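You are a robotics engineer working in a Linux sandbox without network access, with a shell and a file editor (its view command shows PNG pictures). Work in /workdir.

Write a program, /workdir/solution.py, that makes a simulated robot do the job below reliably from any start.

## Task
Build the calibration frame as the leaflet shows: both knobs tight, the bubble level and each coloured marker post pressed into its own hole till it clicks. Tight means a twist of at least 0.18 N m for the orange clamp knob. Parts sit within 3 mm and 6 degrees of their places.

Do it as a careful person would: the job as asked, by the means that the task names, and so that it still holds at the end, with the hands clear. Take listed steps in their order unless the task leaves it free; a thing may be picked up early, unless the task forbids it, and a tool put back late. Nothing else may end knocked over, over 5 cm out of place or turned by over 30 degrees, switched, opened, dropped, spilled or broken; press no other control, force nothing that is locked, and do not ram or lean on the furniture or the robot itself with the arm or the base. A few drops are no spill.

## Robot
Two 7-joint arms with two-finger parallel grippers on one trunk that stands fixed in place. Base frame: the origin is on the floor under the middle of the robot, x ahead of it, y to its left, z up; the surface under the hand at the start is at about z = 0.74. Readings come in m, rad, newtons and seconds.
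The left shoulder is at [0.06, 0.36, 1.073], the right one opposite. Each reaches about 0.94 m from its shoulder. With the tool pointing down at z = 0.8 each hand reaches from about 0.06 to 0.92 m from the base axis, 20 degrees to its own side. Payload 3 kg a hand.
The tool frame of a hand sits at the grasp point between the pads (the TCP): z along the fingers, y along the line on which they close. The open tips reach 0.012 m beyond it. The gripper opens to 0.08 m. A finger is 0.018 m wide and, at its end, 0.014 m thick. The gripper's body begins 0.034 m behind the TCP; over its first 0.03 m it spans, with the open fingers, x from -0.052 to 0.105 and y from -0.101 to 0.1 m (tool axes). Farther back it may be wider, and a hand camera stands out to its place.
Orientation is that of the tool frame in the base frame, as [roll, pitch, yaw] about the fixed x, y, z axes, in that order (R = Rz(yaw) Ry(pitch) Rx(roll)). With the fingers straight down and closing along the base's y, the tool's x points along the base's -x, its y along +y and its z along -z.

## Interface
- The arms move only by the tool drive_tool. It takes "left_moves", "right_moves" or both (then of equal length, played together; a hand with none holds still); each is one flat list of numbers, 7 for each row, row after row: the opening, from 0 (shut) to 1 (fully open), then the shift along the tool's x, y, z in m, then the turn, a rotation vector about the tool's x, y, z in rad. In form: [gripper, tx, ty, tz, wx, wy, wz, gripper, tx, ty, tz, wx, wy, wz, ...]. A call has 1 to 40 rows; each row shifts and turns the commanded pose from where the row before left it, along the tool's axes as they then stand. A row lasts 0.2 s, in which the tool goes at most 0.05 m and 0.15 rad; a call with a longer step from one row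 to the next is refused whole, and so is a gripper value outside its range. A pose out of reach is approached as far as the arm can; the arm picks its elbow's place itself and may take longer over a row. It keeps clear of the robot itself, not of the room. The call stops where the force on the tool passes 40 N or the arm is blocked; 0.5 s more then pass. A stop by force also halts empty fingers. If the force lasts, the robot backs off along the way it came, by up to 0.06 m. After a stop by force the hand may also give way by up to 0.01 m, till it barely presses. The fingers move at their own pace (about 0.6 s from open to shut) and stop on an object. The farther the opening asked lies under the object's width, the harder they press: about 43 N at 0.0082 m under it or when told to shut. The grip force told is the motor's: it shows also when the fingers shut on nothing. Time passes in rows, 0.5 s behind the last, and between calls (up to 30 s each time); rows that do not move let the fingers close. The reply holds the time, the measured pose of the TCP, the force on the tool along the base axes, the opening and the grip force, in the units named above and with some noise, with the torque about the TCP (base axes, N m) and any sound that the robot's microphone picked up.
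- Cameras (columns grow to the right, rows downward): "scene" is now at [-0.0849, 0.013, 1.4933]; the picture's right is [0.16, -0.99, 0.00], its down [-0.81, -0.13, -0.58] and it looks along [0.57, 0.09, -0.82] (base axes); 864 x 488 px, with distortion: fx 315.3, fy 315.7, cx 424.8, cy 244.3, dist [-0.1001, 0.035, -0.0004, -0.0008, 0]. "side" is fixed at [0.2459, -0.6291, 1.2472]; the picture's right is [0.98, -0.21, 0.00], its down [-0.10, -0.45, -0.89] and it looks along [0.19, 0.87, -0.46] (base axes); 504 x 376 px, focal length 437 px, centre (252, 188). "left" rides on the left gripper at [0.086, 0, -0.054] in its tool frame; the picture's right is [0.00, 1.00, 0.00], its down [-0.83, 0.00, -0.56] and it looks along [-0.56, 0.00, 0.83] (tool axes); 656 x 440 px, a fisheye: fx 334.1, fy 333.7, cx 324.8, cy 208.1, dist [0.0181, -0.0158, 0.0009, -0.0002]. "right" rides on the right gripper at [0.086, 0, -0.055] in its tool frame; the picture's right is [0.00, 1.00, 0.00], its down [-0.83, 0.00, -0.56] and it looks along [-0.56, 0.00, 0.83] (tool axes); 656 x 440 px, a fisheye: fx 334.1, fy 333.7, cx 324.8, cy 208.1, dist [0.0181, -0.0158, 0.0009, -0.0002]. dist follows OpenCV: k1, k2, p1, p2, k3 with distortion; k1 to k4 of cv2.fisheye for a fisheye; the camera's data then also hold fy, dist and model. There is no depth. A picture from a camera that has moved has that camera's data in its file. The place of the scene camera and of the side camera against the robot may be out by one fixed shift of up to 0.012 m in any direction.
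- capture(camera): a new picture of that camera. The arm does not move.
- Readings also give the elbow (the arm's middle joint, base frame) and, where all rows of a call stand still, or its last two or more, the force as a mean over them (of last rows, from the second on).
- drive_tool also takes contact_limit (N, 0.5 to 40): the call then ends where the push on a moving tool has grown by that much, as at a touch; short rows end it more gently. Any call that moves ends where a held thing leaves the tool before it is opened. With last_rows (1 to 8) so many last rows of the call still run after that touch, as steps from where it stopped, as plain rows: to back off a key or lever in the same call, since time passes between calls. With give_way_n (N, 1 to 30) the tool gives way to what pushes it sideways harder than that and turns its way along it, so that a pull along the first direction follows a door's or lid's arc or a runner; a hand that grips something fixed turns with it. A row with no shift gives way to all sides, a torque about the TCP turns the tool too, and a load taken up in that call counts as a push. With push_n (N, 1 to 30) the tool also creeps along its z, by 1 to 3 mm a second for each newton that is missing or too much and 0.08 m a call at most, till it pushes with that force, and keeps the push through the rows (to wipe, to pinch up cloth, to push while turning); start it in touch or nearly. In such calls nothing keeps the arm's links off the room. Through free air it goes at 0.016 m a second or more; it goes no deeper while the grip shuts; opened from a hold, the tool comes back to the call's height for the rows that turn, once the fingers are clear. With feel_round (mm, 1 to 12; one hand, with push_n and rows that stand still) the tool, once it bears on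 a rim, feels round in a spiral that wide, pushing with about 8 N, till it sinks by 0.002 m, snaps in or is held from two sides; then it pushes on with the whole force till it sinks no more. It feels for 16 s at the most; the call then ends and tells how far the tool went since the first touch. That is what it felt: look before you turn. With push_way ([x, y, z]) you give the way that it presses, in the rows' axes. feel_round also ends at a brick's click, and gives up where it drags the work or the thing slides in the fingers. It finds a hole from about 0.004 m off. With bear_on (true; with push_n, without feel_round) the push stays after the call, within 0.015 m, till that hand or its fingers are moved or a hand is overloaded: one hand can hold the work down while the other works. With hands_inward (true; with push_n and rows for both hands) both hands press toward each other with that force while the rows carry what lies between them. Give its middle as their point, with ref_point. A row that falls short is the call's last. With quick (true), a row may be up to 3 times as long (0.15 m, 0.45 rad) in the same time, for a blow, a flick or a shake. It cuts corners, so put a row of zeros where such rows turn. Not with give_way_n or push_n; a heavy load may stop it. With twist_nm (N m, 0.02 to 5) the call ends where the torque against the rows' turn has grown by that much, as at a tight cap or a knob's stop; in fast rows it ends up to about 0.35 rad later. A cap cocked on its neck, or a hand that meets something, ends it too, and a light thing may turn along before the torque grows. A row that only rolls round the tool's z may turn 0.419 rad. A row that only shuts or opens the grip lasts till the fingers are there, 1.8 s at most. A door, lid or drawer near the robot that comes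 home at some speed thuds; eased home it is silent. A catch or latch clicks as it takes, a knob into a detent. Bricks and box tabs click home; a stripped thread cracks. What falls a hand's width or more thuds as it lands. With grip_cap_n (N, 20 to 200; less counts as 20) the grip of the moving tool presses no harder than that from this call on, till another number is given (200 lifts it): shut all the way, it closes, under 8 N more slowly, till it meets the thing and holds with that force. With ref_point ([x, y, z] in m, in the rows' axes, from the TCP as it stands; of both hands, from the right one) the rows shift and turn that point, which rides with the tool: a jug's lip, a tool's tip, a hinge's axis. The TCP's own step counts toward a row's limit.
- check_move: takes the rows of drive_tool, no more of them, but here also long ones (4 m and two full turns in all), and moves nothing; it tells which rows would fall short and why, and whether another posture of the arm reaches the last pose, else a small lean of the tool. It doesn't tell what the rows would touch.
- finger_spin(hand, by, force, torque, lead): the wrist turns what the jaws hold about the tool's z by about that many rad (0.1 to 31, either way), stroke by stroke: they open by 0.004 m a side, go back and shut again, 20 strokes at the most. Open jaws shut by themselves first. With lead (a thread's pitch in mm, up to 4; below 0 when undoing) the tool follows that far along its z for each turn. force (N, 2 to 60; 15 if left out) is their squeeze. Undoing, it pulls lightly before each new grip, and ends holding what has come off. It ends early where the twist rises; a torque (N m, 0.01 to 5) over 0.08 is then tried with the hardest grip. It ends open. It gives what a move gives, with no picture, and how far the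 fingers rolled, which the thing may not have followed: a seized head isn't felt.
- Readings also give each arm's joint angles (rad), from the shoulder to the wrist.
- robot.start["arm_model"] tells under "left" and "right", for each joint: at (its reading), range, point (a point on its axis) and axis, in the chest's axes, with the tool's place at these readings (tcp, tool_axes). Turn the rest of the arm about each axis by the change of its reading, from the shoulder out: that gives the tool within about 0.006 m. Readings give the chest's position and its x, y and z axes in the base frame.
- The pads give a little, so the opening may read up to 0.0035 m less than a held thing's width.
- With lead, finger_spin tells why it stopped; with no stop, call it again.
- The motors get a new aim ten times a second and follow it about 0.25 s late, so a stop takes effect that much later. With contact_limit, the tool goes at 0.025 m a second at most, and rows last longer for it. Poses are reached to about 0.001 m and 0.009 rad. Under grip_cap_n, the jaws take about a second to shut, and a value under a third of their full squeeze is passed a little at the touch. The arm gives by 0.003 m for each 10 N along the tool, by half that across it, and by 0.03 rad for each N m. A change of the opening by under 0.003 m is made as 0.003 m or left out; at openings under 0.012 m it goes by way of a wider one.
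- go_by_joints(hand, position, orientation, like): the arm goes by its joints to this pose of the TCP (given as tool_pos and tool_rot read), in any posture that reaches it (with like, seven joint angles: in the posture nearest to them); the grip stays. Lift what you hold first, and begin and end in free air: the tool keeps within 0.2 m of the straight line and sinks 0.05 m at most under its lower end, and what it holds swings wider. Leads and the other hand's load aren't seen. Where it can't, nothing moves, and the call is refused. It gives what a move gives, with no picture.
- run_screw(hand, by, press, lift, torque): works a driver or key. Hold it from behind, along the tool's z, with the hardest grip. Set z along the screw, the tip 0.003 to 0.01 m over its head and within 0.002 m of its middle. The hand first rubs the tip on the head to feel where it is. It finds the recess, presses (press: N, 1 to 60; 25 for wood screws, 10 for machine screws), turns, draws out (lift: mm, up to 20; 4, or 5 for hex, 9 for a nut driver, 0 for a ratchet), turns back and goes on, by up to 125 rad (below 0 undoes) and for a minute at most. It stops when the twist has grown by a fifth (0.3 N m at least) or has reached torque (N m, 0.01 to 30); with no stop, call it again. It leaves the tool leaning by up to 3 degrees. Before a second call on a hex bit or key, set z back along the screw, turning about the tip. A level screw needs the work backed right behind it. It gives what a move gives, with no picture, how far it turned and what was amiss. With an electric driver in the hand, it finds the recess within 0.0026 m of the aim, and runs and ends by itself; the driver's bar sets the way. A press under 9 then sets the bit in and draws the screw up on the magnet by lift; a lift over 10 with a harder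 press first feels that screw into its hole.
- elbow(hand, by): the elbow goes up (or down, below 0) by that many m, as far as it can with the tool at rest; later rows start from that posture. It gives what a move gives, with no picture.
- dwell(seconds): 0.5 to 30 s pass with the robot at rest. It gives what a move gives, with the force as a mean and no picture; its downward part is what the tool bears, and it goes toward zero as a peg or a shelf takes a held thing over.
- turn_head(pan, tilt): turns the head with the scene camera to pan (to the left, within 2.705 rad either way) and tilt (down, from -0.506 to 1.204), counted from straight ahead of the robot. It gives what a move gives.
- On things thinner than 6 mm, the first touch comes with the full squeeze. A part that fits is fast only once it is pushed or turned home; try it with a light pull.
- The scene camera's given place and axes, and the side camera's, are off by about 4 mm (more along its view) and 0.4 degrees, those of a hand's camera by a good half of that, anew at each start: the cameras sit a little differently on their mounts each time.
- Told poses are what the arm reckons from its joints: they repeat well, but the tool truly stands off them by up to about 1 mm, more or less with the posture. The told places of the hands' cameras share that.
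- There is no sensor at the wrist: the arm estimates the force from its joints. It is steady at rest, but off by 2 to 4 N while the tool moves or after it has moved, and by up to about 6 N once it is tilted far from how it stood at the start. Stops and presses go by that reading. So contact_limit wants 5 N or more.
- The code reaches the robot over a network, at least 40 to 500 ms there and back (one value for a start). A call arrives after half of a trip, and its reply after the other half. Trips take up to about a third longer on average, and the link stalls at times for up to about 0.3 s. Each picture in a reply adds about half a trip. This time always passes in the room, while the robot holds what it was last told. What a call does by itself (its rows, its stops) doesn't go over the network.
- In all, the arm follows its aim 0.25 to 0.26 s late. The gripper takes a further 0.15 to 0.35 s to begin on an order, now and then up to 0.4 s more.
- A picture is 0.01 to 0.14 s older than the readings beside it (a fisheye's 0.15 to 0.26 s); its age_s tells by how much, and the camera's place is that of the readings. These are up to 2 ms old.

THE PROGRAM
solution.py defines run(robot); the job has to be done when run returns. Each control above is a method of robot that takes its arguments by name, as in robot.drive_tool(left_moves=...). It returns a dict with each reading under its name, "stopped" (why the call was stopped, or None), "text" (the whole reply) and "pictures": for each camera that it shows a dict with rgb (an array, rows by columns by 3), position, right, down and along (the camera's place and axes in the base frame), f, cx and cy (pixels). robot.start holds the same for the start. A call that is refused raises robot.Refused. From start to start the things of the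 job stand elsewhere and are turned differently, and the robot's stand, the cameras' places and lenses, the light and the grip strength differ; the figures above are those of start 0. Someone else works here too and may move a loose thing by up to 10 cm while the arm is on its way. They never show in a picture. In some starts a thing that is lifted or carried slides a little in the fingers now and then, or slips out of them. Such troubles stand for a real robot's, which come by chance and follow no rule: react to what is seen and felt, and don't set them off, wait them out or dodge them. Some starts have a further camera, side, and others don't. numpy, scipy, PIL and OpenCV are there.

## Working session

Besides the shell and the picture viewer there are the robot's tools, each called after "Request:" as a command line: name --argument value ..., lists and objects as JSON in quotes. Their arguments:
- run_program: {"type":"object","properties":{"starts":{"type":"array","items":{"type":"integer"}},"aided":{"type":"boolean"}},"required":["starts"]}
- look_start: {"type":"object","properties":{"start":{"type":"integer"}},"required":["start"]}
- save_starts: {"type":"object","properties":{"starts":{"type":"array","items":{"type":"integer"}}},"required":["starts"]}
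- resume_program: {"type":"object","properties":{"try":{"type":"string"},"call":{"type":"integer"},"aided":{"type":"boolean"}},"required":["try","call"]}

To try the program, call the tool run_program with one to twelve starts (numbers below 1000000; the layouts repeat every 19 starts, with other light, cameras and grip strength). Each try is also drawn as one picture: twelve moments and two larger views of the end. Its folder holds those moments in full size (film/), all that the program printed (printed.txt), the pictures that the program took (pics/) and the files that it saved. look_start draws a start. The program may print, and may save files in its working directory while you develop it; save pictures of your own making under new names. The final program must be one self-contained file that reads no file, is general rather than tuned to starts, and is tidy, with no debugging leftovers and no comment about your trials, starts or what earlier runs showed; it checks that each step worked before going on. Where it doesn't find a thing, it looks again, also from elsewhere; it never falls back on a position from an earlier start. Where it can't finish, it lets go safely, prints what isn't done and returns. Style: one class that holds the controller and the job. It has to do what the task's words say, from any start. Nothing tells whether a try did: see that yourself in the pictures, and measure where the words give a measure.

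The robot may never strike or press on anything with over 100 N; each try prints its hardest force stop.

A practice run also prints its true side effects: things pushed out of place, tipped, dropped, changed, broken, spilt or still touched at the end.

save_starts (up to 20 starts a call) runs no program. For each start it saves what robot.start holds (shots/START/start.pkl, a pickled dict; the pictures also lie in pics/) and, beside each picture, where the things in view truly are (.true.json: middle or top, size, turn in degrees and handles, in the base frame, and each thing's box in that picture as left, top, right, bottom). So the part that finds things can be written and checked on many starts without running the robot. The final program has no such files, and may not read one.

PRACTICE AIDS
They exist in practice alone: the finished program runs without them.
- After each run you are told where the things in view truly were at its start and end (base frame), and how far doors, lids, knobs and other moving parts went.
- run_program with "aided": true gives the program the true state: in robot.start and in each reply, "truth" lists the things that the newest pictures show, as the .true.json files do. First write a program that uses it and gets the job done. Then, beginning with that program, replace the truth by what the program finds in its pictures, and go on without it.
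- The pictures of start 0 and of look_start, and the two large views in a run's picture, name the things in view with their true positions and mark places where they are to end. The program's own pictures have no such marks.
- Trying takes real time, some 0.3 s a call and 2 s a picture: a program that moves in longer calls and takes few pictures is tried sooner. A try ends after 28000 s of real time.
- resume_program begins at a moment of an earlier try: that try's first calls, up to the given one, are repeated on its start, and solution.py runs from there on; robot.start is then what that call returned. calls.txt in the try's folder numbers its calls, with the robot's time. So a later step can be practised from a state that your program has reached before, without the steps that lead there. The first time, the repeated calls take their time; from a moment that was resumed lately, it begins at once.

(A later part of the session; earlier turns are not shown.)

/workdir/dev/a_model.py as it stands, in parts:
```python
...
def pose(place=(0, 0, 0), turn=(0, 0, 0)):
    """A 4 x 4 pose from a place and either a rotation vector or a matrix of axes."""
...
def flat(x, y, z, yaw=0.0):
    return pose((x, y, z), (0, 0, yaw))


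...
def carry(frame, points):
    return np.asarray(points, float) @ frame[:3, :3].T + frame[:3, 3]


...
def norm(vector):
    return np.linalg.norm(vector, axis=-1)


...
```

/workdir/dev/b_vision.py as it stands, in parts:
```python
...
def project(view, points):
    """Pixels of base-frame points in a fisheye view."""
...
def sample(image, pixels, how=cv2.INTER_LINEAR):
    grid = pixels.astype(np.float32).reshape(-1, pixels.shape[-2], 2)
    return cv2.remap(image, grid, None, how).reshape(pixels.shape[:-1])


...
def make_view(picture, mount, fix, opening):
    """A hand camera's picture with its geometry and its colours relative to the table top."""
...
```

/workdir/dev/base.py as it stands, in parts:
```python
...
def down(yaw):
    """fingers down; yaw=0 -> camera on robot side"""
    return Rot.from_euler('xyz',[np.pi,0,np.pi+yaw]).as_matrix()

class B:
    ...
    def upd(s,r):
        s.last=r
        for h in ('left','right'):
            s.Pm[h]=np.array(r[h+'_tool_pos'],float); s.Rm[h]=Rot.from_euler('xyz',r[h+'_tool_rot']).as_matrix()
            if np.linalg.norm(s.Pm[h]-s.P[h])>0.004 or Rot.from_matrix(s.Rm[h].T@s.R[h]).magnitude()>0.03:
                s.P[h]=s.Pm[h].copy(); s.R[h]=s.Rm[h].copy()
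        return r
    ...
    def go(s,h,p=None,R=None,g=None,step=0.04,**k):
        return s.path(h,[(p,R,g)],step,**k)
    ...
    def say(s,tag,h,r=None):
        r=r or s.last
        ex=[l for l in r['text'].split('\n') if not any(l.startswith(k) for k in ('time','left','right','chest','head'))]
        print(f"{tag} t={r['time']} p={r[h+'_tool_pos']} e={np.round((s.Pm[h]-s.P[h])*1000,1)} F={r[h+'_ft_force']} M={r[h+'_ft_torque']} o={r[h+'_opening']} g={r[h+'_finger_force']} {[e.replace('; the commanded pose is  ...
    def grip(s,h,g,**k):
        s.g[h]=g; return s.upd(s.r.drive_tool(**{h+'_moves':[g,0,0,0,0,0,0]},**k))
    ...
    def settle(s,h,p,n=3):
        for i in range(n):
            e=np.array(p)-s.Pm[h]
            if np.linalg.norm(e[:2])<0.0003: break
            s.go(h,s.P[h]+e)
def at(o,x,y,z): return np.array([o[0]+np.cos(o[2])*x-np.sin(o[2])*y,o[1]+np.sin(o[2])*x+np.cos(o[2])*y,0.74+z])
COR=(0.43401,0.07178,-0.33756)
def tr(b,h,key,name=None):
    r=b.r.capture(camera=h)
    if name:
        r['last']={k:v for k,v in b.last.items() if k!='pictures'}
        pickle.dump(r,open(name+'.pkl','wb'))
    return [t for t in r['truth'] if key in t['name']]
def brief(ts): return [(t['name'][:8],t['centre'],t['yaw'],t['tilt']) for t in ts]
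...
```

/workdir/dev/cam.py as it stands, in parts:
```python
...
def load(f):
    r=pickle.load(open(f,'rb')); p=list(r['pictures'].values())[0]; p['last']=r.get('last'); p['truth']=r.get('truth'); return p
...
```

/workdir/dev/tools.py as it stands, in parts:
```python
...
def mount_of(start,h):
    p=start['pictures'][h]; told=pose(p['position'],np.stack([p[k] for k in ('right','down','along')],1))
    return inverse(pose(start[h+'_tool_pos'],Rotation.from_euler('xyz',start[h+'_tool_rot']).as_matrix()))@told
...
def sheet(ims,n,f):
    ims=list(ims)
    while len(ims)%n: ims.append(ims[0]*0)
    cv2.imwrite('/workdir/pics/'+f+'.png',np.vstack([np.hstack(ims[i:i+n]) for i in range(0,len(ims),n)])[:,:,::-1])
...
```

Request:
run_program --starts '[0,1,2,3,4,5,6,7,8,9,10,11]' --aided true

```text
start 0: the program ran to its end; ended at 56 s after 36 calls; force stops 0; side effects: none; picture: runs/019_start0/film.png
truly, at the start (base frame, m): steel corner piece middle [0.472, 0.091, 0.758], turned -19.0 degrees; long frame arm middle [0.497, 0.421, 0.753], turned -169.0 degrees; short frame arm middle [0.581, 0.203, 0.753], turned 93.0 degrees; orange clamp knob middle [0.638, -0.062, 0.746], turned -18.0 degrees; orange clamp knob middle [0.433, 0.245, 0.746], turned 123.0 degrees; bubble level middle [0.559, -0.128, 0.75], turned 56.0 degrees; yellow marker post middle [0.47, -0.094, 0.748], turned -140.0 degrees; red marker post middle [0.447, -0.18, 0.791], turned 180.0 degrees; green marker post middle [0.333, -0.087, 0.748], turned 146.0 degrees; blue marker post middle [0.543, -0.18, 0.797], turned 180.0 degrees; white marker post middle [0.591, -0.18, 0.785], turned 180.0 degrees; calibration frame leaflet middle [0.829, 0.103, 0.873],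 turned -92.0 degrees
truly, at the end (base frame, m): steel corner piece middle [0.472, 0.091, 0.758], turned -19.0 degrees; long frame arm middle [0.497, 0.421, 0.753], turned -169.0 degrees; short frame arm middle [0.581, 0.203, 0.753], turned 93.0 degrees; orange clamp knob middle [0.638, -0.062, 0.746], turned -18.0 degrees; orange clamp knob middle [0.433, 0.245, 0.746], turned 123.0 degrees; bubble level middle [0.559, -0.128, 0.75], turned 56.0 degrees; yellow marker post middle [0.47, -0.094, 0.748], turned -140.0 degrees; red marker post middle [0.447, -0.18, 0.791], turned 180.0 degrees; green marker post middle [0.333, -0.087, 0.748], turned 146.0 degrees; blue marker post middle [0.543, -0.18, 0.797], turned 180.0 degrees; white marker post middle [0.591, -0.18, 0.785], turned 180.0 degrees; white spacer middle [0.395, -0.53, 0.753], turned -90.0 degrees; white spacer middle [0.395, -0.475, 0.753], turned -90.0 degrees; battery pack middle [0.485, -0.5, 0.751], turned -90.0 degrees; gear motor middle [0.485, -0.623, 0.752], turned 90.0 degrees

start 1: the program ran to its end; ended at 53 s after 36 calls; force stops 0; side effects: none; picture: runs/019_start1/film.png
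truly, at the start (base frame, m): steel corner piece middle [0.536, 0.118, 0.758], turned 18.0 degrees; long frame arm middle [0.544, 0.311, 0.753], turned -160.0 degrees; short frame arm middle [0.724, 0.199, 0.753], turned 72.0 degrees; orange clamp knob middle [0.561, -0.159, 0.746], turned 72.0 degrees; orange clamp knob middle [0.71, -0.141, 0.746], turned 77.0 degrees; bubble level middle [0.729, 0.075, 0.75], turned 179.0 degrees; yellow marker post middle [0.737, 0.006, 0.748], turned 66.0 degrees; red marker post middle [0.547, -0.28, 0.791], turned 180.0 degrees; green marker post middle [0.759, -0.218, 0.748], turned 33.0 degrees; blue marker post middle [0.643, -0.28, 0.797], turned 180.0 degrees; white marker post middle [0.691, -0.28, 0.785], turned 180.0 degrees
truly, at the end (base frame, m): steel corner piece middle [0.536, 0.118, 0.758], turned 18.0 degrees; long frame arm middle [0.544, 0.311, 0.753], turned -160.0 degrees; short frame arm middle [0.724, 0.199, 0.753], turned 72.0 degrees; orange clamp knob middle [0.561, -0.159, 0.746], turned 72.0 degrees; orange clamp knob middle [0.71, -0.141, 0.746], turned 77.0 degrees; bubble level middle [0.729, 0.075, 0.75], turned 179.0 degrees; yellow marker post middle [0.737, 0.006, 0.748], turned 66.0 degrees; red marker post middle [0.547, -0.28, 0.791], turned 180.0 degrees; green marker post middle [0.759, -0.218, 0.748], turned 33.0 degrees; blue marker post middle [0.643, -0.28, 0.797], turned 180.0 degrees; white marker post middle [0.691, -0.28, 0.785], turned 180.0 degrees; white spacer middle [0.495, -0.575, 0.753], turned -90.0 degrees; white spacer middle [0.495, -0.63, 0.753], turned -90.0 degrees

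start 2: the program ran to its end; ended at 57 s after 36 calls; force stops 0; side effects: none; picture: runs/019_start2/film.png
truly, at the start (base frame, m): steel corner piece middle [0.632, 0.019, 0.758], turned -174.0 degrees; long frame arm middle [0.672, 0.282, 0.753], turned 60.0 degrees; short frame arm middle [0.505, 0.021, 0.753], turned 100.0 degrees; orange clamp knob middle [0.524, 0.234, 0.746], turned 82.0 degrees; orange clamp knob middle [0.786, 0.149, 0.746], turned -162.0 degrees; bubble level middle [0.834, -0.157, 0.75], turned 131.0 degrees; yellow marker post middle [0.583, -0.136, 0.748], turned 20.0 degrees; red marker post middle [0.597, -0.28, 0.791], turned 180.0 degrees; green marker post middle [0.573, -0.38, 0.748], turned -121.0 degrees; blue marker post middle [0.693, -0.28, 0.797], turned -180.0 degrees; white marker post middle [0.741, -0.28, 0.785], turned -180.0 degrees; white spacer middle [0.545, -0.575, 0.753], turned -90.0 degrees; calibration frame leaflet middle [0.942, 0.106, 0.873], turned -89.0 degrees; battery pack middle [0.635, -0.6, 0.751], turned -90.0 degrees; white spacer middle [0.545, -0.63, 0.753], turned -90.0 degrees; motor board middle [0.725, -0.6, 0.749], turned -90.0 degrees
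truly, at the end (base frame, m): steel corner piece middle [0.632, 0.019, 0.758], turned -174.0 degrees; long frame arm middle [0.672, 0.282, 0.753], turned 60.0 degrees; short frame arm middle [0.505, 0.021, 0.753], turned 100.0 degrees; orange clamp knob middle [0.524, 0.234, 0.746], turned 82.0 degrees; orange clamp knob middle [0.786, 0.149, 0.746], turned -162.0 degrees; bubble level middle [0.834, -0.157, 0.75], turned 131.0 degrees; yellow marker post middle [0.583, -0.136, 0.748], turned 20.0 degrees; red marker post middle [0.597, -0.28, 0.791], turned 180.0 degrees; green marker post middle [0.573, -0.38, 0.748], turned -121.0 degrees; blue marker post middle [0.693, -0.28, 0.797], turned -180.0 degrees; white marker post middle [0.741, -0.28, 0.785], turned -180.0 degrees

start 3: the program ran to its end; ended at 52 s after 36 calls; force stops 0; side effects: none; picture: runs/019_start3/film.png
truly, at the start (base frame, m): steel corner piece middle [0.752, 0.173, 0.758], turned -118.0 degrees; long frame arm middle [0.769, 0.538, 0.753], turned 156.0 degrees; short frame arm middle [0.71, 0.359, 0.753], turned -53.0 degrees; orange clamp knob middle [0.619, 0.198, 0.746], turned 14.0 degrees; orange clamp knob middle [0.659, 0.04, 0.746], turned -3.0 degrees; bubble level middle [0.788, 0.053, 0.75], turned -86.0 degrees; yellow marker post middle [0.753, -0.093, 0.748], turned 166.0 degrees; red marker post middle [0.647, -0.13, 0.791], turned 180.0 degrees; green marker post middle [0.546, 0.237, 0.748], turned 132.0 degrees; blue marker post middle [0.743, -0.13, 0.797], turned 180.0 degrees; white marker post middle [0.791, -0.13, 0.785], turned 180.0 degrees; white spacer middle [0.595, -0.425, 0.753], turned -90.0 degrees
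truly, at the end (base frame, m): steel corner piece middle [0.752, 0.173, 0.758], turned -118.0 degrees; long frame arm middle [0.769, 0.538, 0.753], turned 156.0 degrees; short frame arm middle [0.71, 0.359, 0.753], turned -53.0 degrees; orange clamp knob middle [0.619, 0.198, 0.746], turned 14.0 degrees; orange clamp knob middle [0.659, 0.04, 0.746], turned -3.0 degrees; bubble level middle [0.788, 0.053, 0.75], turned -86.0 degrees; yellow marker post middle [0.753, -0.093, 0.748], turned 166.0 degrees; red marker post middle [0.647, -0.13, 0.791], turned 180.0 degrees; green marker post middle [0.546, 0.237, 0.748], turned 132.0 degrees; blue marker post middle [0.743, -0.13, 0.797], turned 180.0 degrees; white marker post middle [0.791, -0.13, 0.785], turned 180.0 degrees

start 4: the program ran to its end; ended at 60 s after 36 calls; force stops 0; side effects: none; picture: runs/019_start4/film.png
truly, at the start (base frame, m): steel corner piece middle [0.598, 0.088, 0.758], turned -95.0 degrees; long frame arm middle [0.708, 0.277, 0.753], turned -176.0 degrees; short frame arm middle [0.638, 0.387, 0.753], turned -149.0 degrees; orange clamp knob middle [0.548, -0.211, 0.746], turned 95.0 degrees; orange clamp knob middle [0.606, -0.096, 0.746], turned -93.0 degrees; bubble level middle [0.757, 0.018, 0.75], turned -179.0 degrees; yellow marker post middle [0.694, -0.099, 0.748], turned -33.0 degrees; red marker post middle [0.597, -0.28, 0.791], turned 180.0 degrees; green marker post middle [0.829, -0.323, 0.748], turned -69.0 degrees; blue marker post middle [0.693, -0.28, 0.797], turned -180.0 degrees; white marker post middle [0.741, -0.28, 0.785], turned -180.0 degrees; white spacer middle [0.545, -0.575, 0.753], turned -90.0 degrees
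truly, at the end (base frame, m): steel corner piece middle [0.598, 0.088, 0.758], turned -95.0 degrees; long frame arm middle [0.708, 0.277, 0.753], turned -176.0 degrees; short frame arm middle [0.638, 0.387, 0.753], turned -149.0 degrees; orange clamp knob middle [0.548, -0.211, 0.746], turned 95.0 degrees; orange clamp knob middle [0.606, -0.096, 0.746], turned -93.0 degrees; bubble level middle [0.757, 0.018, 0.75], turned -179.0 degrees; yellow marker post middle [0.694, -0.099, 0.748], turned -33.0 degrees; red marker post middle [0.597, -0.28, 0.791], turned 180.0 degrees; green marker post middle [0.829, -0.323, 0.748], turned -69.0 degrees; blue marker post middle [0.693, -0.28, 0.797], turned -180.0 degrees; white marker post middle [0.741, -0.28, 0.785], turned -180.0 degrees

start 5: the program ran to its end; ended at 60 s after 36 calls; force stops 0; side effects: none; picture: runs/019_start5/film.png
truly, at the start (base frame, m): steel corner piece middle [0.657, 0.186, 0.758], turned -172.0 degrees; long frame arm middle [0.505, 0.391, 0.753], turned 174.0 degrees; short frame arm middle [0.615, 0.306, 0.753], turned 163.0 degrees; orange clamp knob middle [0.573, -0.12, 0.746], turned -9.0 degrees; orange clamp knob middle [0.463, 0.039, 0.746], turned -74.0 degrees; bubble level middle [0.394, 0.069, 0.75], turned 7.0 degrees; yellow marker post middle [0.45, -0.055, 0.748], turned 42.0 degrees; red marker post middle [0.497, -0.18, 0.791], turned 180.0 degrees; green marker post middle [0.54, 0.063, 0.748], turned -31.0 degrees; blue marker post middle [0.593, -0.18, 0.797], turned -180.0 degrees; white marker post middle [0.641, -0.18, 0.785], turned -180.0 degrees; white spacer middle [0.445, -0.475, 0.753], turned -90.0 degrees; calibration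 frame leaflet middle [0.855, 0.116, 0.873], turned -96.0 degrees; battery pack middle [0.535, -0.5, 0.751], turned -90.0 degrees
truly, at the end (base frame, m): steel corner piece middle [0.657, 0.186, 0.758], turned -172.0 degrees; long frame arm middle [0.505, 0.391, 0.753], turned 174.0 degrees; short frame arm middle [0.615, 0.306, 0.753], turned 163.0 degrees; orange clamp knob middle [0.573, -0.12, 0.746], turned -9.0 degrees; orange clamp knob middle [0.463, 0.039, 0.746], turned -74.0 degrees; bubble level middle [0.394, 0.069, 0.75], turned 7.0 degrees; yellow marker post middle [0.45, -0.055, 0.748], turned 42.0 degrees; red marker post middle [0.497, -0.18, 0.791], turned 180.0 degrees; green marker post middle [0.54, 0.063, 0.748], turned -31.0 degrees; blue marker post middle [0.593, -0.18, 0.797], turned -180.0 degrees; white marker post middle [0.641, -0.18, 0.785], turned -180.0 degrees; white spacer middle [0.445, -0.53, 0.753], turned -90.0 degrees; white spacer middle [0.445, -0.475, 0.753], turned -90.0 degrees

start 6: the program ran to its end; ended at 61 s after 36 calls; force stops 0; side effects: none; picture: runs/019_start6/film.png
truly, at the start (base frame, m): steel corner piece middle [0.639, 0.14, 0.758], turned -51.0 degrees; long frame arm middle [0.776, 0.39, 0.753], turned 52.0 degrees; short frame arm middle [0.804, 0.184, 0.753], turned 123.0 degrees; orange clamp knob middle [0.699, -0.051, 0.746], turned -180.0 degrees; orange clamp knob middle [0.815, -0.099, 0.746], turned 84.0 degrees; bubble level middle [0.678, 0.014, 0.75], turned 127.0 degrees; yellow marker post middle [0.71, -0.171, 0.748], turned 155.0 degrees; red marker post middle [0.647, -0.23, 0.791], turned 180.0 degrees; green marker post middle [0.838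, 0.053, 0.748], turned 93.0 degrees; blue marker post middle [0.743, -0.23, 0.797], turned 180.0 degrees; white marker post middle [0.791, -0.23, 0.785], turned 180.0 degrees; white spacer middle [0.595, -0.525, 0.753], turned -90.0 degrees; battery pack middle [0.685, -0.55, 0.751], turned -90.0 degrees; motor board middle [0.775, -0.55, 0.749], turned -90.0 degrees
truly, at the end (base frame, m): steel corner piece middle [0.639, 0.14, 0.758], turned -51.0 degrees; long frame arm middle [0.776, 0.39, 0.753], turned 52.0 degrees; short frame arm middle [0.804, 0.184, 0.753], turned 123.0 degrees; orange clamp knob middle [0.699, -0.051, 0.746], turned -180.0 degrees; orange clamp knob middle [0.815, -0.099, 0.746], turned 84.0 degrees; bubble level middle [0.678, 0.014, 0.75], turned 127.0 degrees; yellow marker post middle [0.71, -0.171, 0.748], turned 155.0 degrees; red marker post middle [0.647, -0.23, 0.791], turned 180.0 degrees; green marker post middle [0.838, 0.053, 0.748], turned 93.0 degrees; blue marker post middle [0.743, -0.23, 0.797], turned 180.0 degrees; white marker post middle [0.791, -0.23, 0.785], turned 180.0 degrees

start 7: the program ran to its end; ended at 58 s after 36 calls; force stops 0; side effects: none; picture: runs/019_start7/film.png
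truly, at the start (base frame, m): steel corner piece middle [0.605, 0.124, 0.758], turned 84.0 degrees; long frame arm middle [0.574, 0.416, 0.753], turned -150.0 degrees; short frame arm middle [0.628, 0.257, 0.753], turned 4.0 degrees; orange clamp knob middle [0.5, 0.159, 0.746], turned 52.0 degrees; orange clamp knob middle [0.647, -0.046, 0.746], turned 85.0 degrees; bubble level middle [0.436, -0.258, 0.75], turned -63.0 degrees; yellow marker post middle [0.488, 0.077, 0.748], turned -16.0 degrees; red marker post middle [0.547, -0.18, 0.791], turned 180.0 degrees; green marker post middle [0.556, -0.019, 0.748], turned 32.0 degrees; blue marker post middle [0.643, -0.18, 0.797], turned 180.0 degrees; white marker post middle [0.691, -0.18, 0.785], turned 180.0 degrees; white spacer middle [0.495, -0.475, 0.753], turned -90.0 degrees; battery pack middle [0.585, -0.5, 0.751], turned -90.0 degrees; white spacer middle [0.495, -0.53, 0.753], turned -90.0 degrees
truly, at the end (base frame, m): steel corner piece middle [0.605, 0.124, 0.758], turned 84.0 degrees; long frame arm middle [0.574, 0.416, 0.753], turned -150.0 degrees; short frame arm middle [0.628, 0.257, 0.753], turned 4.0 degrees; orange clamp knob middle [0.5, 0.159, 0.746], turned 52.0 degrees; orange clamp knob middle [0.647, -0.046, 0.746], turned 85.0 degrees; bubble level middle [0.436, -0.258, 0.75], turned -63.0 degrees; yellow marker post middle [0.488, 0.077, 0.748], turned -16.0 degrees; red marker post middle [0.547, -0.18, 0.791], turned 180.0 degrees; green marker post middle [0.556, -0.019, 0.748], turned 32.0 degrees; blue marker post middle [0.643, -0.18, 0.797], turned 180.0 degrees; white marker post middle [0.691, -0.18, 0.785], turned 180.0 degrees; white spacer middle [0.495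, -0.53, 0.753], turned -90.0 degrees; white spacer middle [0.495, -0.475, 0.753], turned -90.0 degrees

start 8: the program ran to its end; ended at 53 s after 36 calls; force stops 0; side effects: none; picture: runs/019_start8/film.png
truly, at the start (base frame, m): steel corner piece middle [0.594, 0.12, 0.758], turned 74.0 degrees; long frame arm middle [0.68, 0.448, 0.753], turned 105.0 degrees; short frame arm middle [0.495, 0.305, 0.753], turned 32.0 degrees; orange clamp knob middle [0.532, -0.047, 0.746], turned -165.0 degrees; orange clamp knob middle [0.47, 0.154, 0.746], turned 30.0 degrees; bubble level middle [0.679, -0.018, 0.75], turned -30.0 degrees; yellow marker post middle [0.479, 0.081, 0.748], turned 124.0 degrees; red marker post middle [0.547, -0.18, 0.791], turned 180.0 degrees; green marker post middle [0.633, -0.081, 0.748], turned 174.0 degrees; blue marker post middle [0.643, -0.18, 0.797], turned 180.0 degrees; white marker post middle [0.691, -0.18, 0.785], turned 180.0 degrees; white spacer middle [0.495, -0.475, 0.753], turned -90.0 degrees
truly, at the end (base frame, m): steel corner piece middle [0.594, 0.12, 0.758], turned 74.0 degrees; long frame arm middle [0.68, 0.448, 0.753], turned 105.0 degrees; short frame arm middle [0.495, 0.305, 0.753], turned 32.0 degrees; orange clamp knob middle [0.532, -0.047, 0.746], turned -165.0 degrees; orange clamp knob middle [0.47, 0.154, 0.746], turned 30.0 degrees; bubble level middle [0.679, -0.018, 0.75], turned -30.0 degrees; yellow marker post middle [0.479, 0.081, 0.748], turned 124.0 degrees; red marker post middle [0.547, -0.18, 0.791], turned 180.0 degrees; green marker post middle [0.633, -0.081, 0.748], turned 174.0 degrees; blue marker post middle [0.643, -0.18, 0.797], turned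 180.0 degrees; white marker post middle [0.691, -0.18, 0.785], turned 180.0 degrees; white spacer middle [0.495, -0.53, 0.753], turned -90.0 degrees; white spacer middle [0.495, -0.475, 0.753], turned -90.0 degrees

start 9: the program ran to its end; ended at 53 s after 36 calls; force stops 0; side effects: none; picture: runs/019_start9/film.png
truly, at the start (base frame, m): steel corner piece middle [0.703, 0.021, 0.758], turned -94.0 degrees; long frame arm middle [0.799, 0.193, 0.753], turned -148.0 degrees; short frame arm middle [0.672, 0.383, 0.753], turned 116.0 degrees; orange clamp knob middle [0.537, 0.007, 0.746], turned -105.0 degrees; orange clamp knob middle [0.826, -0.041, 0.746], turned 118.0 degrees; bubble level middle [0.804, -0.222, 0.75], turned -65.0 degrees; yellow marker post middle [0.812, -0.111, 0.748], turned 41.0 degrees; red marker post middle [0.647, -0.28, 0.791], turned 180.0 degrees; green marker post middle [0.668, -0.343, 0.748], turned 96.0 degrees; blue marker post middle [0.743, -0.28, 0.797], turned 180.0 degrees; white marker post middle [0.791, -0.28, 0.785], turned 180.0 degrees; white spacer middle [0.595, -0.63, 0.753], turned -90.0 degrees; white spacer middle [0.595, -0.575, 0.753], turned -90.0 degrees; gear motor middle [0.685, -0.723, 0.752], turned 90.0 degrees; battery pack middle [0.685, -0.6, 0.751], turned -90.0 degrees
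truly, at the end (base frame, m): steel corner piece middle [0.703, 0.021, 0.758], turned -94.0 degrees; long frame arm middle [0.799, 0.193, 0.753], turned -148.0 degrees; short frame arm middle [0.672, 0.383, 0.753], turned 116.0 degrees; orange clamp knob middle [0.537, 0.007, 0.746], turned -105.0 degrees; orange clamp knob middle [0.826, -0.041, 0.746], turned 118.0 degrees; bubble level middle [0.804, -0.222, 0.75], turned -65.0 degrees; yellow marker post middle [0.812, -0.111, 0.748], turned 41.0 degrees; red marker post middle [0.647, -0.28, 0.791], turned 180.0 degrees; green marker post middle [0.668, -0.343, 0.748], turned 96.0 degrees; blue marker post middle [0.743, -0.28, 0.797], turned 180.0 degrees; white marker post middle [0.791, -0.28, 0.785], turned 180.0 degrees

start 10: the program ran to its end; ended at 62 s after 36 calls; force stops 0; side effects: none; picture: runs/019_start10/film.png
truly, at the start (base frame, m): steel corner piece middle [0.592, -0.007, 0.758], turned -172.0 degrees; long frame arm middle [0.687, 0.248, 0.753], turned 73.0 degrees; short frame arm middle [0.488, 0.175, 0.753], turned -157.0 degrees; orange clamp knob middle [0.67, -0.175, 0.746], turned -10.0 degrees; orange clamp knob middle [0.491, -0.059, 0.746], turned 173.0 degrees; bubble level middle [0.723, -0.092, 0.75], turned -44.0 degrees; yellow marker post middle [0.743, -0.261, 0.748], turned 107.0 degrees; red marker post middle [0.547, -0.33, 0.791], turned 180.0 degrees; green marker post middle [0.492, -0.175, 0.748], turned 172.0 degrees; blue marker post middle [0.643, -0.33, 0.797], turned 180.0 degrees; white marker post middle [0.691, -0.33, 0.785], turned 180.0 degrees; calibration frame leaflet middle [0.911, -0.056, 0.873], turned -96.0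 degrees; white spacer middle [0.495, -0.625, 0.753], turned -90.0 degrees
truly, at the end (base frame, m): steel corner piece middle [0.592, -0.007, 0.758], turned -172.0 degrees; long frame arm middle [0.687, 0.248, 0.753], turned 73.0 degrees; short frame arm middle [0.488, 0.175, 0.753], turned -157.0 degrees; orange clamp knob middle [0.67, -0.175, 0.746], turned -10.0 degrees; orange clamp knob middle [0.491, -0.059, 0.746], turned 173.0 degrees; bubble level middle [0.723, -0.092, 0.75], turned -44.0 degrees; yellow marker post middle [0.743, -0.261, 0.748], turned 107.0 degrees; red marker post middle [0.547, -0.33, 0.791], turned 180.0 degrees; green marker post middle [0.492, -0.175, 0.748], turned 172.0 degrees; blue marker post middle [0.643, -0.33, 0.797], turned 180.0 degrees; white marker post middle [0.691, -0.33, 0.785], turned 180.0 degrees; white spacer middle [0.495, -0.625, 0.753], turned -90.0 degrees

start 11: the program ran to its end; ended at 59 s after 36 calls; force stops 0; side effects: none; picture: runs/019_start11/film.png
truly, at the start (base frame, m): steel corner piece middle [0.749, 0.132, 0.758], turned -86.0 degrees; long frame arm middle [0.688, 0.357, 0.753], turned -167.0 degrees; short frame arm middle [0.781, 0.276, 0.753], turned -170.0 degrees; orange clamp knob middle [0.676, -0.046, 0.746], turned -116.0 degrees; orange clamp knob middle [0.623, 0.002, 0.746], turned -170.0 degrees; bubble level middle [0.573, -0.107, 0.75], turned 126.0 degrees; yellow marker post middle [0.6, 0.079, 0.748], turned 82.0 degrees; red marker post middle [0.647, -0.23, 0.791], turned 180.0 degrees; green marker post middle [0.787, 0.017, 0.748], turned -93.0 degrees; blue marker post middle [0.743, -0.23, 0.797], turned 180.0 degrees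; white marker post middle [0.791, -0.23, 0.785], turned 180.0 degrees; calibration frame leaflet middle [0.994, -0.068, 0.873], turned -95.0 degrees
truly, at the end (base frame, m): steel corner piece middle [0.749, 0.132, 0.758], turned -86.0 degrees; long frame arm middle [0.688, 0.357, 0.753], turned -167.0 degrees; short frame arm middle [0.781, 0.276, 0.753], turned -170.0 degrees; orange clamp knob middle [0.676, -0.046, 0.746], turned -116.0 degrees; orange clamp knob middle [0.623, 0.002, 0.746], turned -170.0 degrees; bubble level middle [0.573, -0.107, 0.75], turned 126.0 degrees; yellow marker post middle [0.6, 0.079, 0.748], turned 82.0 degrees; red marker post middle [0.647, -0.23, 0.791], turned 180.0 degrees; green marker post middle [0.787, 0.017, 0.748], turned -93.0 degrees; blue marker post middle [0.743, -0.23, 0.797], turned 180.0 degrees; white marker post middle [0.791, -0.23, 0.785], turned 180.0 degrees
```

```bash
cd /workdir; cat >> dev/tools.py <<'EOF'
def survey_of(n,fix=None):
    st,out=pickle.load(open(glob.glob('/workdir/runs/019_start%d/survey.pkl'%n)[0],'rb')); vs=[]; truth={}
    for h,p,last,t in out:
        v=make_view(p,mount_of(st,h),np.eye(4) if fix is None else fix[h],last[h+'_opening']); v.rgb=p['rgb']; v.side=h; vs.append(v)
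        for x in t: truth[x['name'],tuple(x['centre'])]=x
    return vs,list(truth.values())
EOF
python3 - <<'EOF'
exec(open('/workdir/dev/tools.py').read())
ims=[]
for n in range(12):
    st,out=pickle.load(open('/workdir/runs/019_start%d/survey.pkl'%n,'rb'))
    ims.append(cv2.resize(out[4 if n%2 else 9][1]['rgb'][::-1,::-1],(492,330),interpolation=cv2.INTER_AREA))
sheet(ims,4,'sv')
EOF
```

```text
(no output)
```

View /workdir/pics/sv.png

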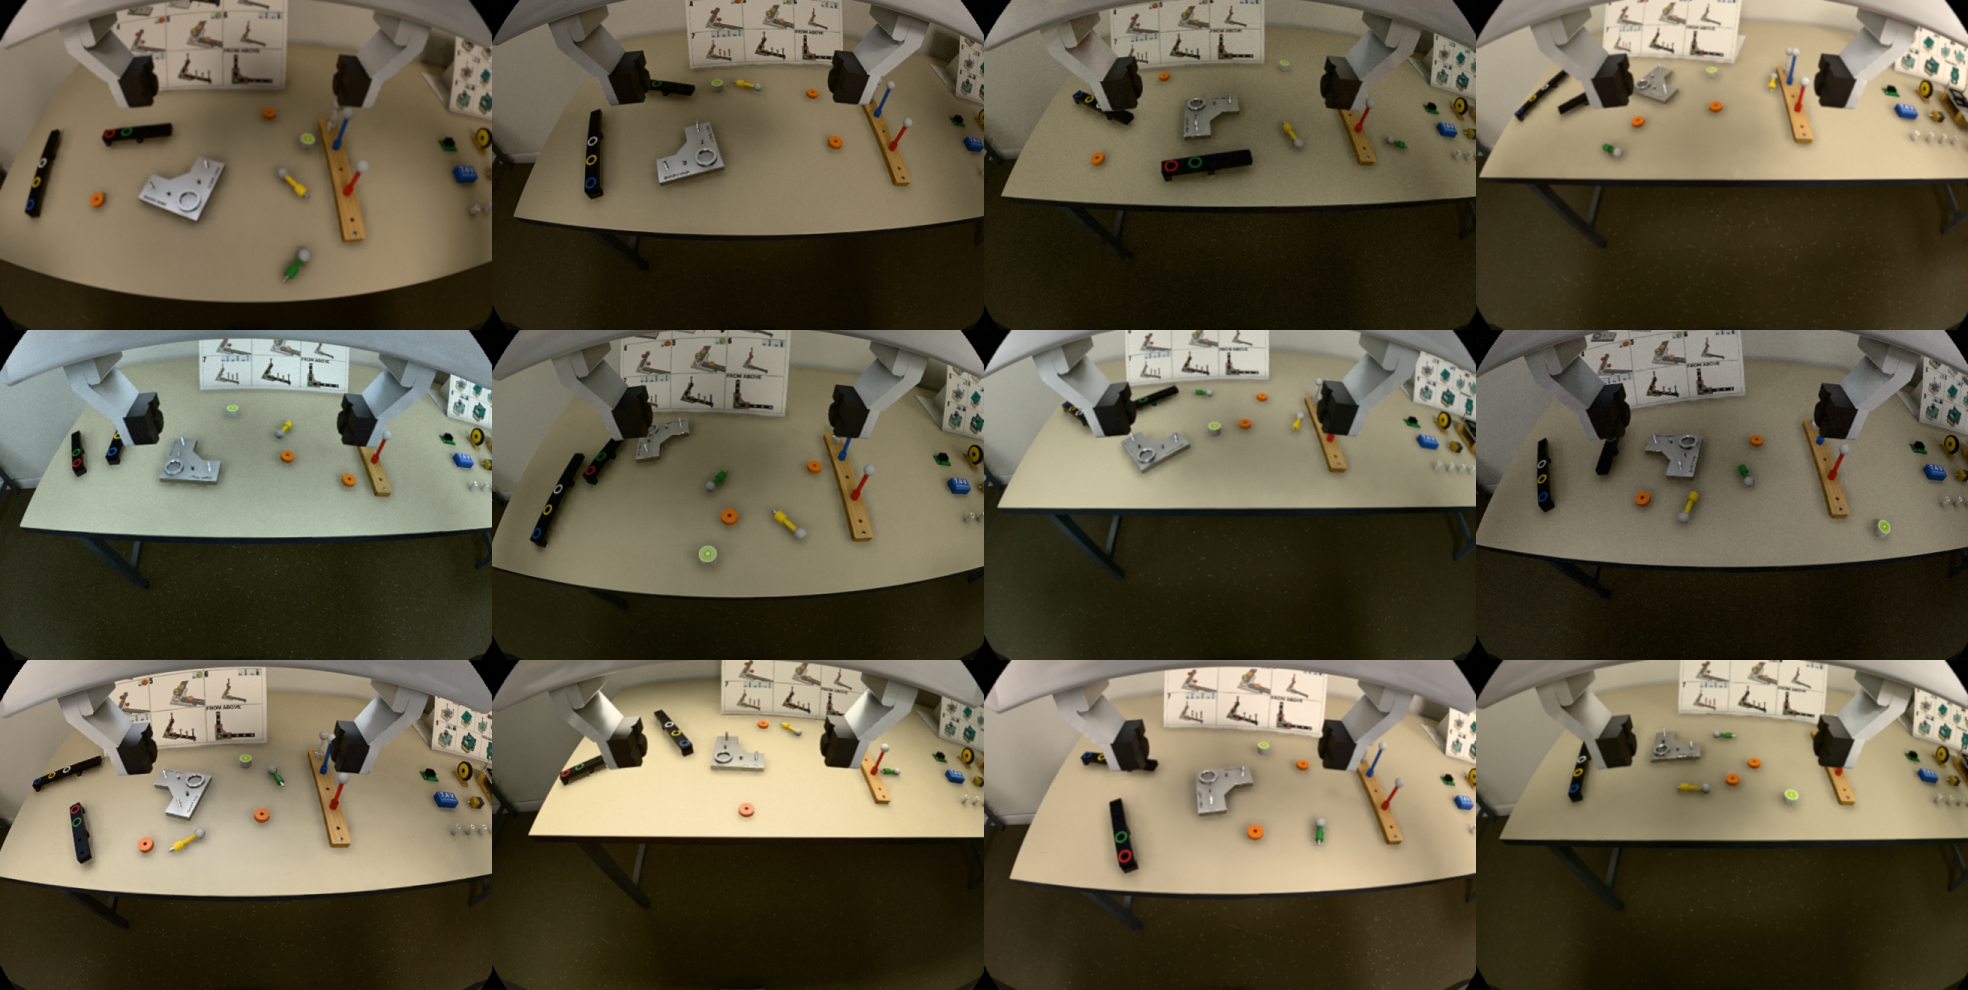

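```bash
cd /workdir; cat >> dev/tools.py <<'EOF'
def true_poses(truth):
    out={}; k=0
    for t in truth:
        n,c,a=t['name'],np.array(t['centre']),np.radians(t['yaw'])
        base=flat(c[0],c[1],TABLE,a)
        if 'corner' in n: out['corner']=base@pose((-0.0305,-0.0305,0))
        elif 'frame arm' in n: out[n.split()[0]]=base@pose((-(ARMS[n.split()[0]][0]+BAR_START)/2,0,0))
        elif 'knob' in n and k<2: out[KNOBS[k]]=base; k+=1
        elif 'level' in n: out['level']=base
        elif 'post' in n:
            m=n.split()[0]
            out[m]=flat(c[0],c[1],c[2]-POSTS[m][2]/2) if t['tilt']<20 else flat(c[0],c[1],TABLE,a+np.pi)@pose((-POSTS[m][2]/2,0,0))@SHAPES[m].rests[0]
        elif 'calibration' in n: out['leaflet']=flat(c[0],c[1],TABLE,a+np.pi/2)@pose((-0.0965,0,0))@SHAPES['leaflet'].rests[0]
    if 'blue' in out: out['rack']=flat(out['blue'][0,3]-0.048,out['blue'][1,3],TABLE)
    return out
EOF
cat > dev/t3.py <<'EOF'
exec(open('/workdir/dev/tools.py').read())
from collections import defaultdict
S=defaultdict(list)
for n in range(12):
    vs,truth=survey_of(n); P=true_poses(truth)
    pts={'corner':[(-.012,.045,PLATE),(.045,-.012,PLATE),(.05,.012,PLATE),(.012,.05,PLATE)],'long':[(.05,0,BAR_TOP),(.1,0,BAR_TOP),(.15,0,BAR_TOP)],KNOBS[0]:[(.008,0,.013),(-.008,0,.013)],'level':[(.007,0,.02),(-.007,0,.02)],'rack':[(.024,0,.014),(-.072,0,.014),(-.024,0,.014)],'leaflet':[(0,y,.006) for y in (-.15,-.05,0,.1,.15)]}
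    for nm in POSTS: pts[nm]=[(0,0,.018)]
    for v in vs:
        for nm,q in list(pts.items())+[('red_ball',[(0,0,.0835)]),('white_ball',[(0,0,.0715)]),('table',[(-0.05,-0.05,0),(0.07,0.07,0)])]:
            key=nm.split('_')[0].replace('table','corner')
            if key not in P: continue
            w=carry(P[key],q); u=project(v,w); ok=(sample(v.free,u[None])[0]>0.99)&(norm(w-v.eye[:3,3])<0.5)
            val=np.stack([sample(c,u[None])[0] for c in v.shares],1)[ok]; S[nm]+=[np.r_[x,n] for x in val]
for nm,x in S.items():
    x=np.array(x); print(nm.ljust(11),len(x),' | '.join(' '.join('%.2f'%t for t in np.percentile(x[:,k],[5,25,50,75,95])) for k in range(4)),' s9',np.round(np.median(x[x[:,4]==9],0)[:4],2) if (x[:,4]==9).any() else '')
EOF
python3 dev/t3.py
```

```text
corner      225 0.27 0.57 0.84 1.38 2.48 | 0.23 0.25 0.27 0.28 0.30 | 0.28 0.29 0.30 0.31 0.31 | 0.38 0.41 0.43 0.46 0.49  s9 [1.48 0.26 0.3  0.44]
long        86 0.00 0.00 0.00 0.00 0.03 | 0.28 0.32 0.33 0.33 0.34 | 0.30 0.32 0.33 0.33 0.34 | 0.32 0.33 0.34 0.36 0.41  s9 [0.03 0.34 0.33 0.34]
first knob  123 0.47 0.66 0.75 0.79 0.90 | 0.48 0.72 0.76 0.77 0.78 | 0.21 0.22 0.22 0.24 0.28 | 0.01 0.01 0.02 0.05 0.23  s9 [0.64 0.55 0.26 0.19]
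level       105 0.58 0.83 0.99 1.28 1.60 | 0.28 0.31 0.33 0.34 0.34 | 0.37 0.48 0.55 0.59 0.63 | 0.04 0.07 0.13 0.22 0.34  s9 [0.76 0.33 0.53 0.14]
rack        144 0.35 0.47 0.60 0.72 0.87 | 0.46 0.50 0.52 0.54 0.57 | 0.33 0.33 0.34 0.34 0.35 | 0.08 0.12 0.14 0.17 0.21  s9 [0.66 0.46 0.33 0.2 ]
leaflet     112 0.44 0.72 1.05 1.33 1.61 | 0.28 0.29 0.30 0.31 0.32 | 0.30 0.31 0.31 0.31 0.33 | 0.35 0.38 0.39 0.40 0.41  s9 
red         52 0.15 0.17 0.21 0.24 0.29 | 0.82 0.90 0.91 0.93 0.94 | 0.04 0.04 0.05 0.06 0.11 | 0.03 0.03 0.03 0.04 0.07  s9 [0.16 0.8  0.12 0.08]
green       48 0.09 0.13 0.17 0.26 0.53 | 0.07 0.09 0.12 0.16 0.33 | 0.36 0.63 0.71 0.79 0.83 | 0.08 0.11 0.15 0.20 0.31  s9 [0.13 0.14 0.7  0.14]
blue        40 0.14 0.18 0.23 0.30 0.40 | 0.02 0.03 0.03 0.04 0.06 | 0.12 0.12 0.13 0.14 0.17 | 0.77 0.83 0.83 0.85 0.86  s9 [0.17 0.09 0.19 0.72]
yellow      55 0.60 0.83 1.00 1.14 1.37 | 0.50 0.54 0.55 0.56 0.57 | 0.41 0.43 0.43 0.43 0.44 | 0.01 0.01 0.01 0.02 0.09  s9 [0.73 0.51 0.41 0.06]
white       37 0.26 0.40 0.51 0.71 0.91 | 0.27 0.29 0.30 0.31 0.33 | 0.30 0.31 0.31 0.32 0.32 | 0.35 0.37 0.39 0.40 0.42  s9 [0.33 0.33 0.32 0.35]
red_ball    53 0.81 1.02 1.26 1.51 1.71 | 0.25 0.25 0.26 0.26 0.27 | 0.29 0.30 0.30 0.30 0.31 | 0.42 0.44 0.44 0.45 0.46  s9 [1.02 0.27 0.31 0.43]
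white_ball  35 0.51 0.68 1.03 1.18 1.51 | 0.25 0.25 0.26 0.27 0.27 | 0.30 0.30 0.31 0.31 0.31 | 0.42 0.43 0.44 0.44 0.45  s9 [0.77 0.27 0.31 0.42]
table       106 0.68 0.98 1.06 1.14 1.30 | 0.32 0.33 0.33 0.33 0.34 | 0.33 0.33 0.33 0.33 0.34 | 0.32 0.33 0.34 0.34 0.35  s9 [1.07 0.33 0.33 0.34]
```

```bash
cd /workdir; cat dev/base.py > solution.py; cat >> solution.py <<'EOF'
def run(robot):
    b=B(robot); h='left'
    b.go('right',[0.33,-0.58,1.1],down(0))
    K=at(COR,0,0,0.0272); R=down(-1.123)
    b.go(h,K+[0,0,0.08],R,0.65); print(brief(tr(b,h,'steel','c0'))); b.go(h,K+[0,0,0.03]); b.settle(h,K+[0,0,0.03]); b.go(h,b.P[h]-[0,0,0.03],contact_limit=8); b.say('down',h); b.grip(h,0); b.say('grip',h)
    b.go(h,K+[0,0,0.04],step=0.01); b.say('up',h); print(brief(tr(b,h,'steel','c1')))
    b.go(h,[0.62,0.06,K[2]+0.04],down(0.6)); b.say('moved',h); b.upd(robot.dwell(seconds=5)); print(brief(tr(b,h,'steel','c2')))
    b.go(h,b.P[h]-[0,0,0.04],step=0.005); b.say('down',h); b.go(h,[0.56,0.03,K[2]],down(0.0),step=0.02); b.say('slid',h); print(brief(tr(b,h,'steel','c3')))
    b.grip(h,0.65); b.go(h,b.P[h]+[0,0,0.2])
EOF
```

```text
(no output)
```

Request:
run_program --starts '[0]' --aided true

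```text
start 0: the program ran to its end; ended at 28 s after 16 calls; force stops 0; side effects: none; picture: runs/020_start0/film.png
truly, at the start (base frame, m): steel corner piece middle [0.472, 0.091, 0.758], turned -19.0 degrees; long frame arm middle [0.497, 0.421, 0.753], turned -169.0 degrees; short frame arm middle [0.581, 0.203, 0.753], turned 93.0 degrees; orange clamp knob middle [0.638, -0.062, 0.746], turned -18.0 degrees; orange clamp knob middle [0.433, 0.245, 0.746], turned 123.0 degrees; bubble level middle [0.559, -0.128, 0.75], turned 56.0 degrees; yellow marker post middle [0.47, -0.094, 0.748], turned -140.0 degrees; red marker post middle [0.447, -0.18, 0.791], turned 180.0 degrees; green marker post middle [0.333, -0.087, 0.748], turned 146.0 degrees; blue marker post middle [0.543, -0.18, 0.797], turned 180.0 degrees; white marker post middle [0.591, -0.18, 0.785], turned 180.0 degrees; calibration frame leaflet middle [0.829, 0.103, 0.873], turned -92.0 degrees
truly, at the end (base frame, m): steel corner piece middle [0.56, 0.072, 0.758], turned 45.0 degrees; long frame arm middle [0.497, 0.421, 0.753], turned -169.0 degrees; short frame arm middle [0.581, 0.203, 0.753], turned 93.0 degrees; orange clamp knob middle [0.638, -0.062, 0.746], turned -18.0 degrees; orange clamp knob middle [0.433, 0.245, 0.746], turned 123.0 degrees; bubble level middle [0.559, -0.128, 0.75], turned 56.0 degrees; yellow marker post middle [0.47, -0.094, 0.748], turned -140.0 degrees; red marker post middle [0.447, -0.18, 0.791], turned 180.0 degrees; green marker post middle [0.333, -0.087, 0.748], turned 146.0 degrees; blue marker post middle [0.543, -0.18, 0.797], turned 180.0 degrees; white marker post middle [0.591, -0.18, 0.785], turned 180.0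 degrees; calibration frame leaflet middle [0.829, 0.103, 0.873], turned -92.0 degrees; white spacer middle [0.395, -0.53, 0.753], turned -90.0 degrees; white spacer middle [0.395, -0.475, 0.753], turned -90.0 degrees; gear motor middle [0.485, -0.623, 0.752], turned 90.0 degrees; battery pack middle [0.485, -0.5, 0.751], turned -90.0 degrees
[('steel co', [0.472, 0.091, 0.758], -19.0, 0)]
down t=8.3 p=[0.4336, 0.072, 0.7677] e=[-0.4  0.2  0.5] F=[0.5, 0.5, -0.1] M=[-0.19, 0.08, -0.13] o=0.0522 g=0.1 []
grip t=9.9 p=[0.4332, 0.0718, 0.7679] e=[-0.8  0.   0.7] F=[-1.9, 0.7, 2.1] M=[-0.32, 0.41, -0.22] o=0.0377 g=43.1 []
up t=11.5 p=[0.4335, 0.0721, 0.8071] e=[-0.5  0.3 -0.1] F=[0.0, -0.1, -10.6] M=[-0.08, 0.29, -0.1] o=0.0377 g=42.9 []
[('steel co', [0.472, 0.091, 0.797], -20.0, 1)]
moved t=15.0 p=[0.6203, 0.0595, 0.8079] e=[ 0.3 -0.5  0.7] F=[-0.8, -0.6, -9.3] M=[-0.26, -0.15, -0.18] o=0.0377 g=43.2 []
[('steel co', [0.596, 0.095, 0.798], 79.0, 0)]
down t=23.1 p=[0.6203, 0.0601, 0.7679] e=[0.3 0.1 0.7] F=[0.6, 0.7, -8.2] M=[-0.29, -0.06, -0.15] o=0.0377 g=43.0 []
slid t=24.7 p=[0.5599, 0.0298, 0.7685] e=[-0.1 -0.2  1.3] F=[0.1, -0.5, -8.6] M=[-0.33, 0.05, -0.05] o=0.0377 g=43.5 []
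[('steel co', [0.56, 0.073, 0.759], 45.0, 0)]
```

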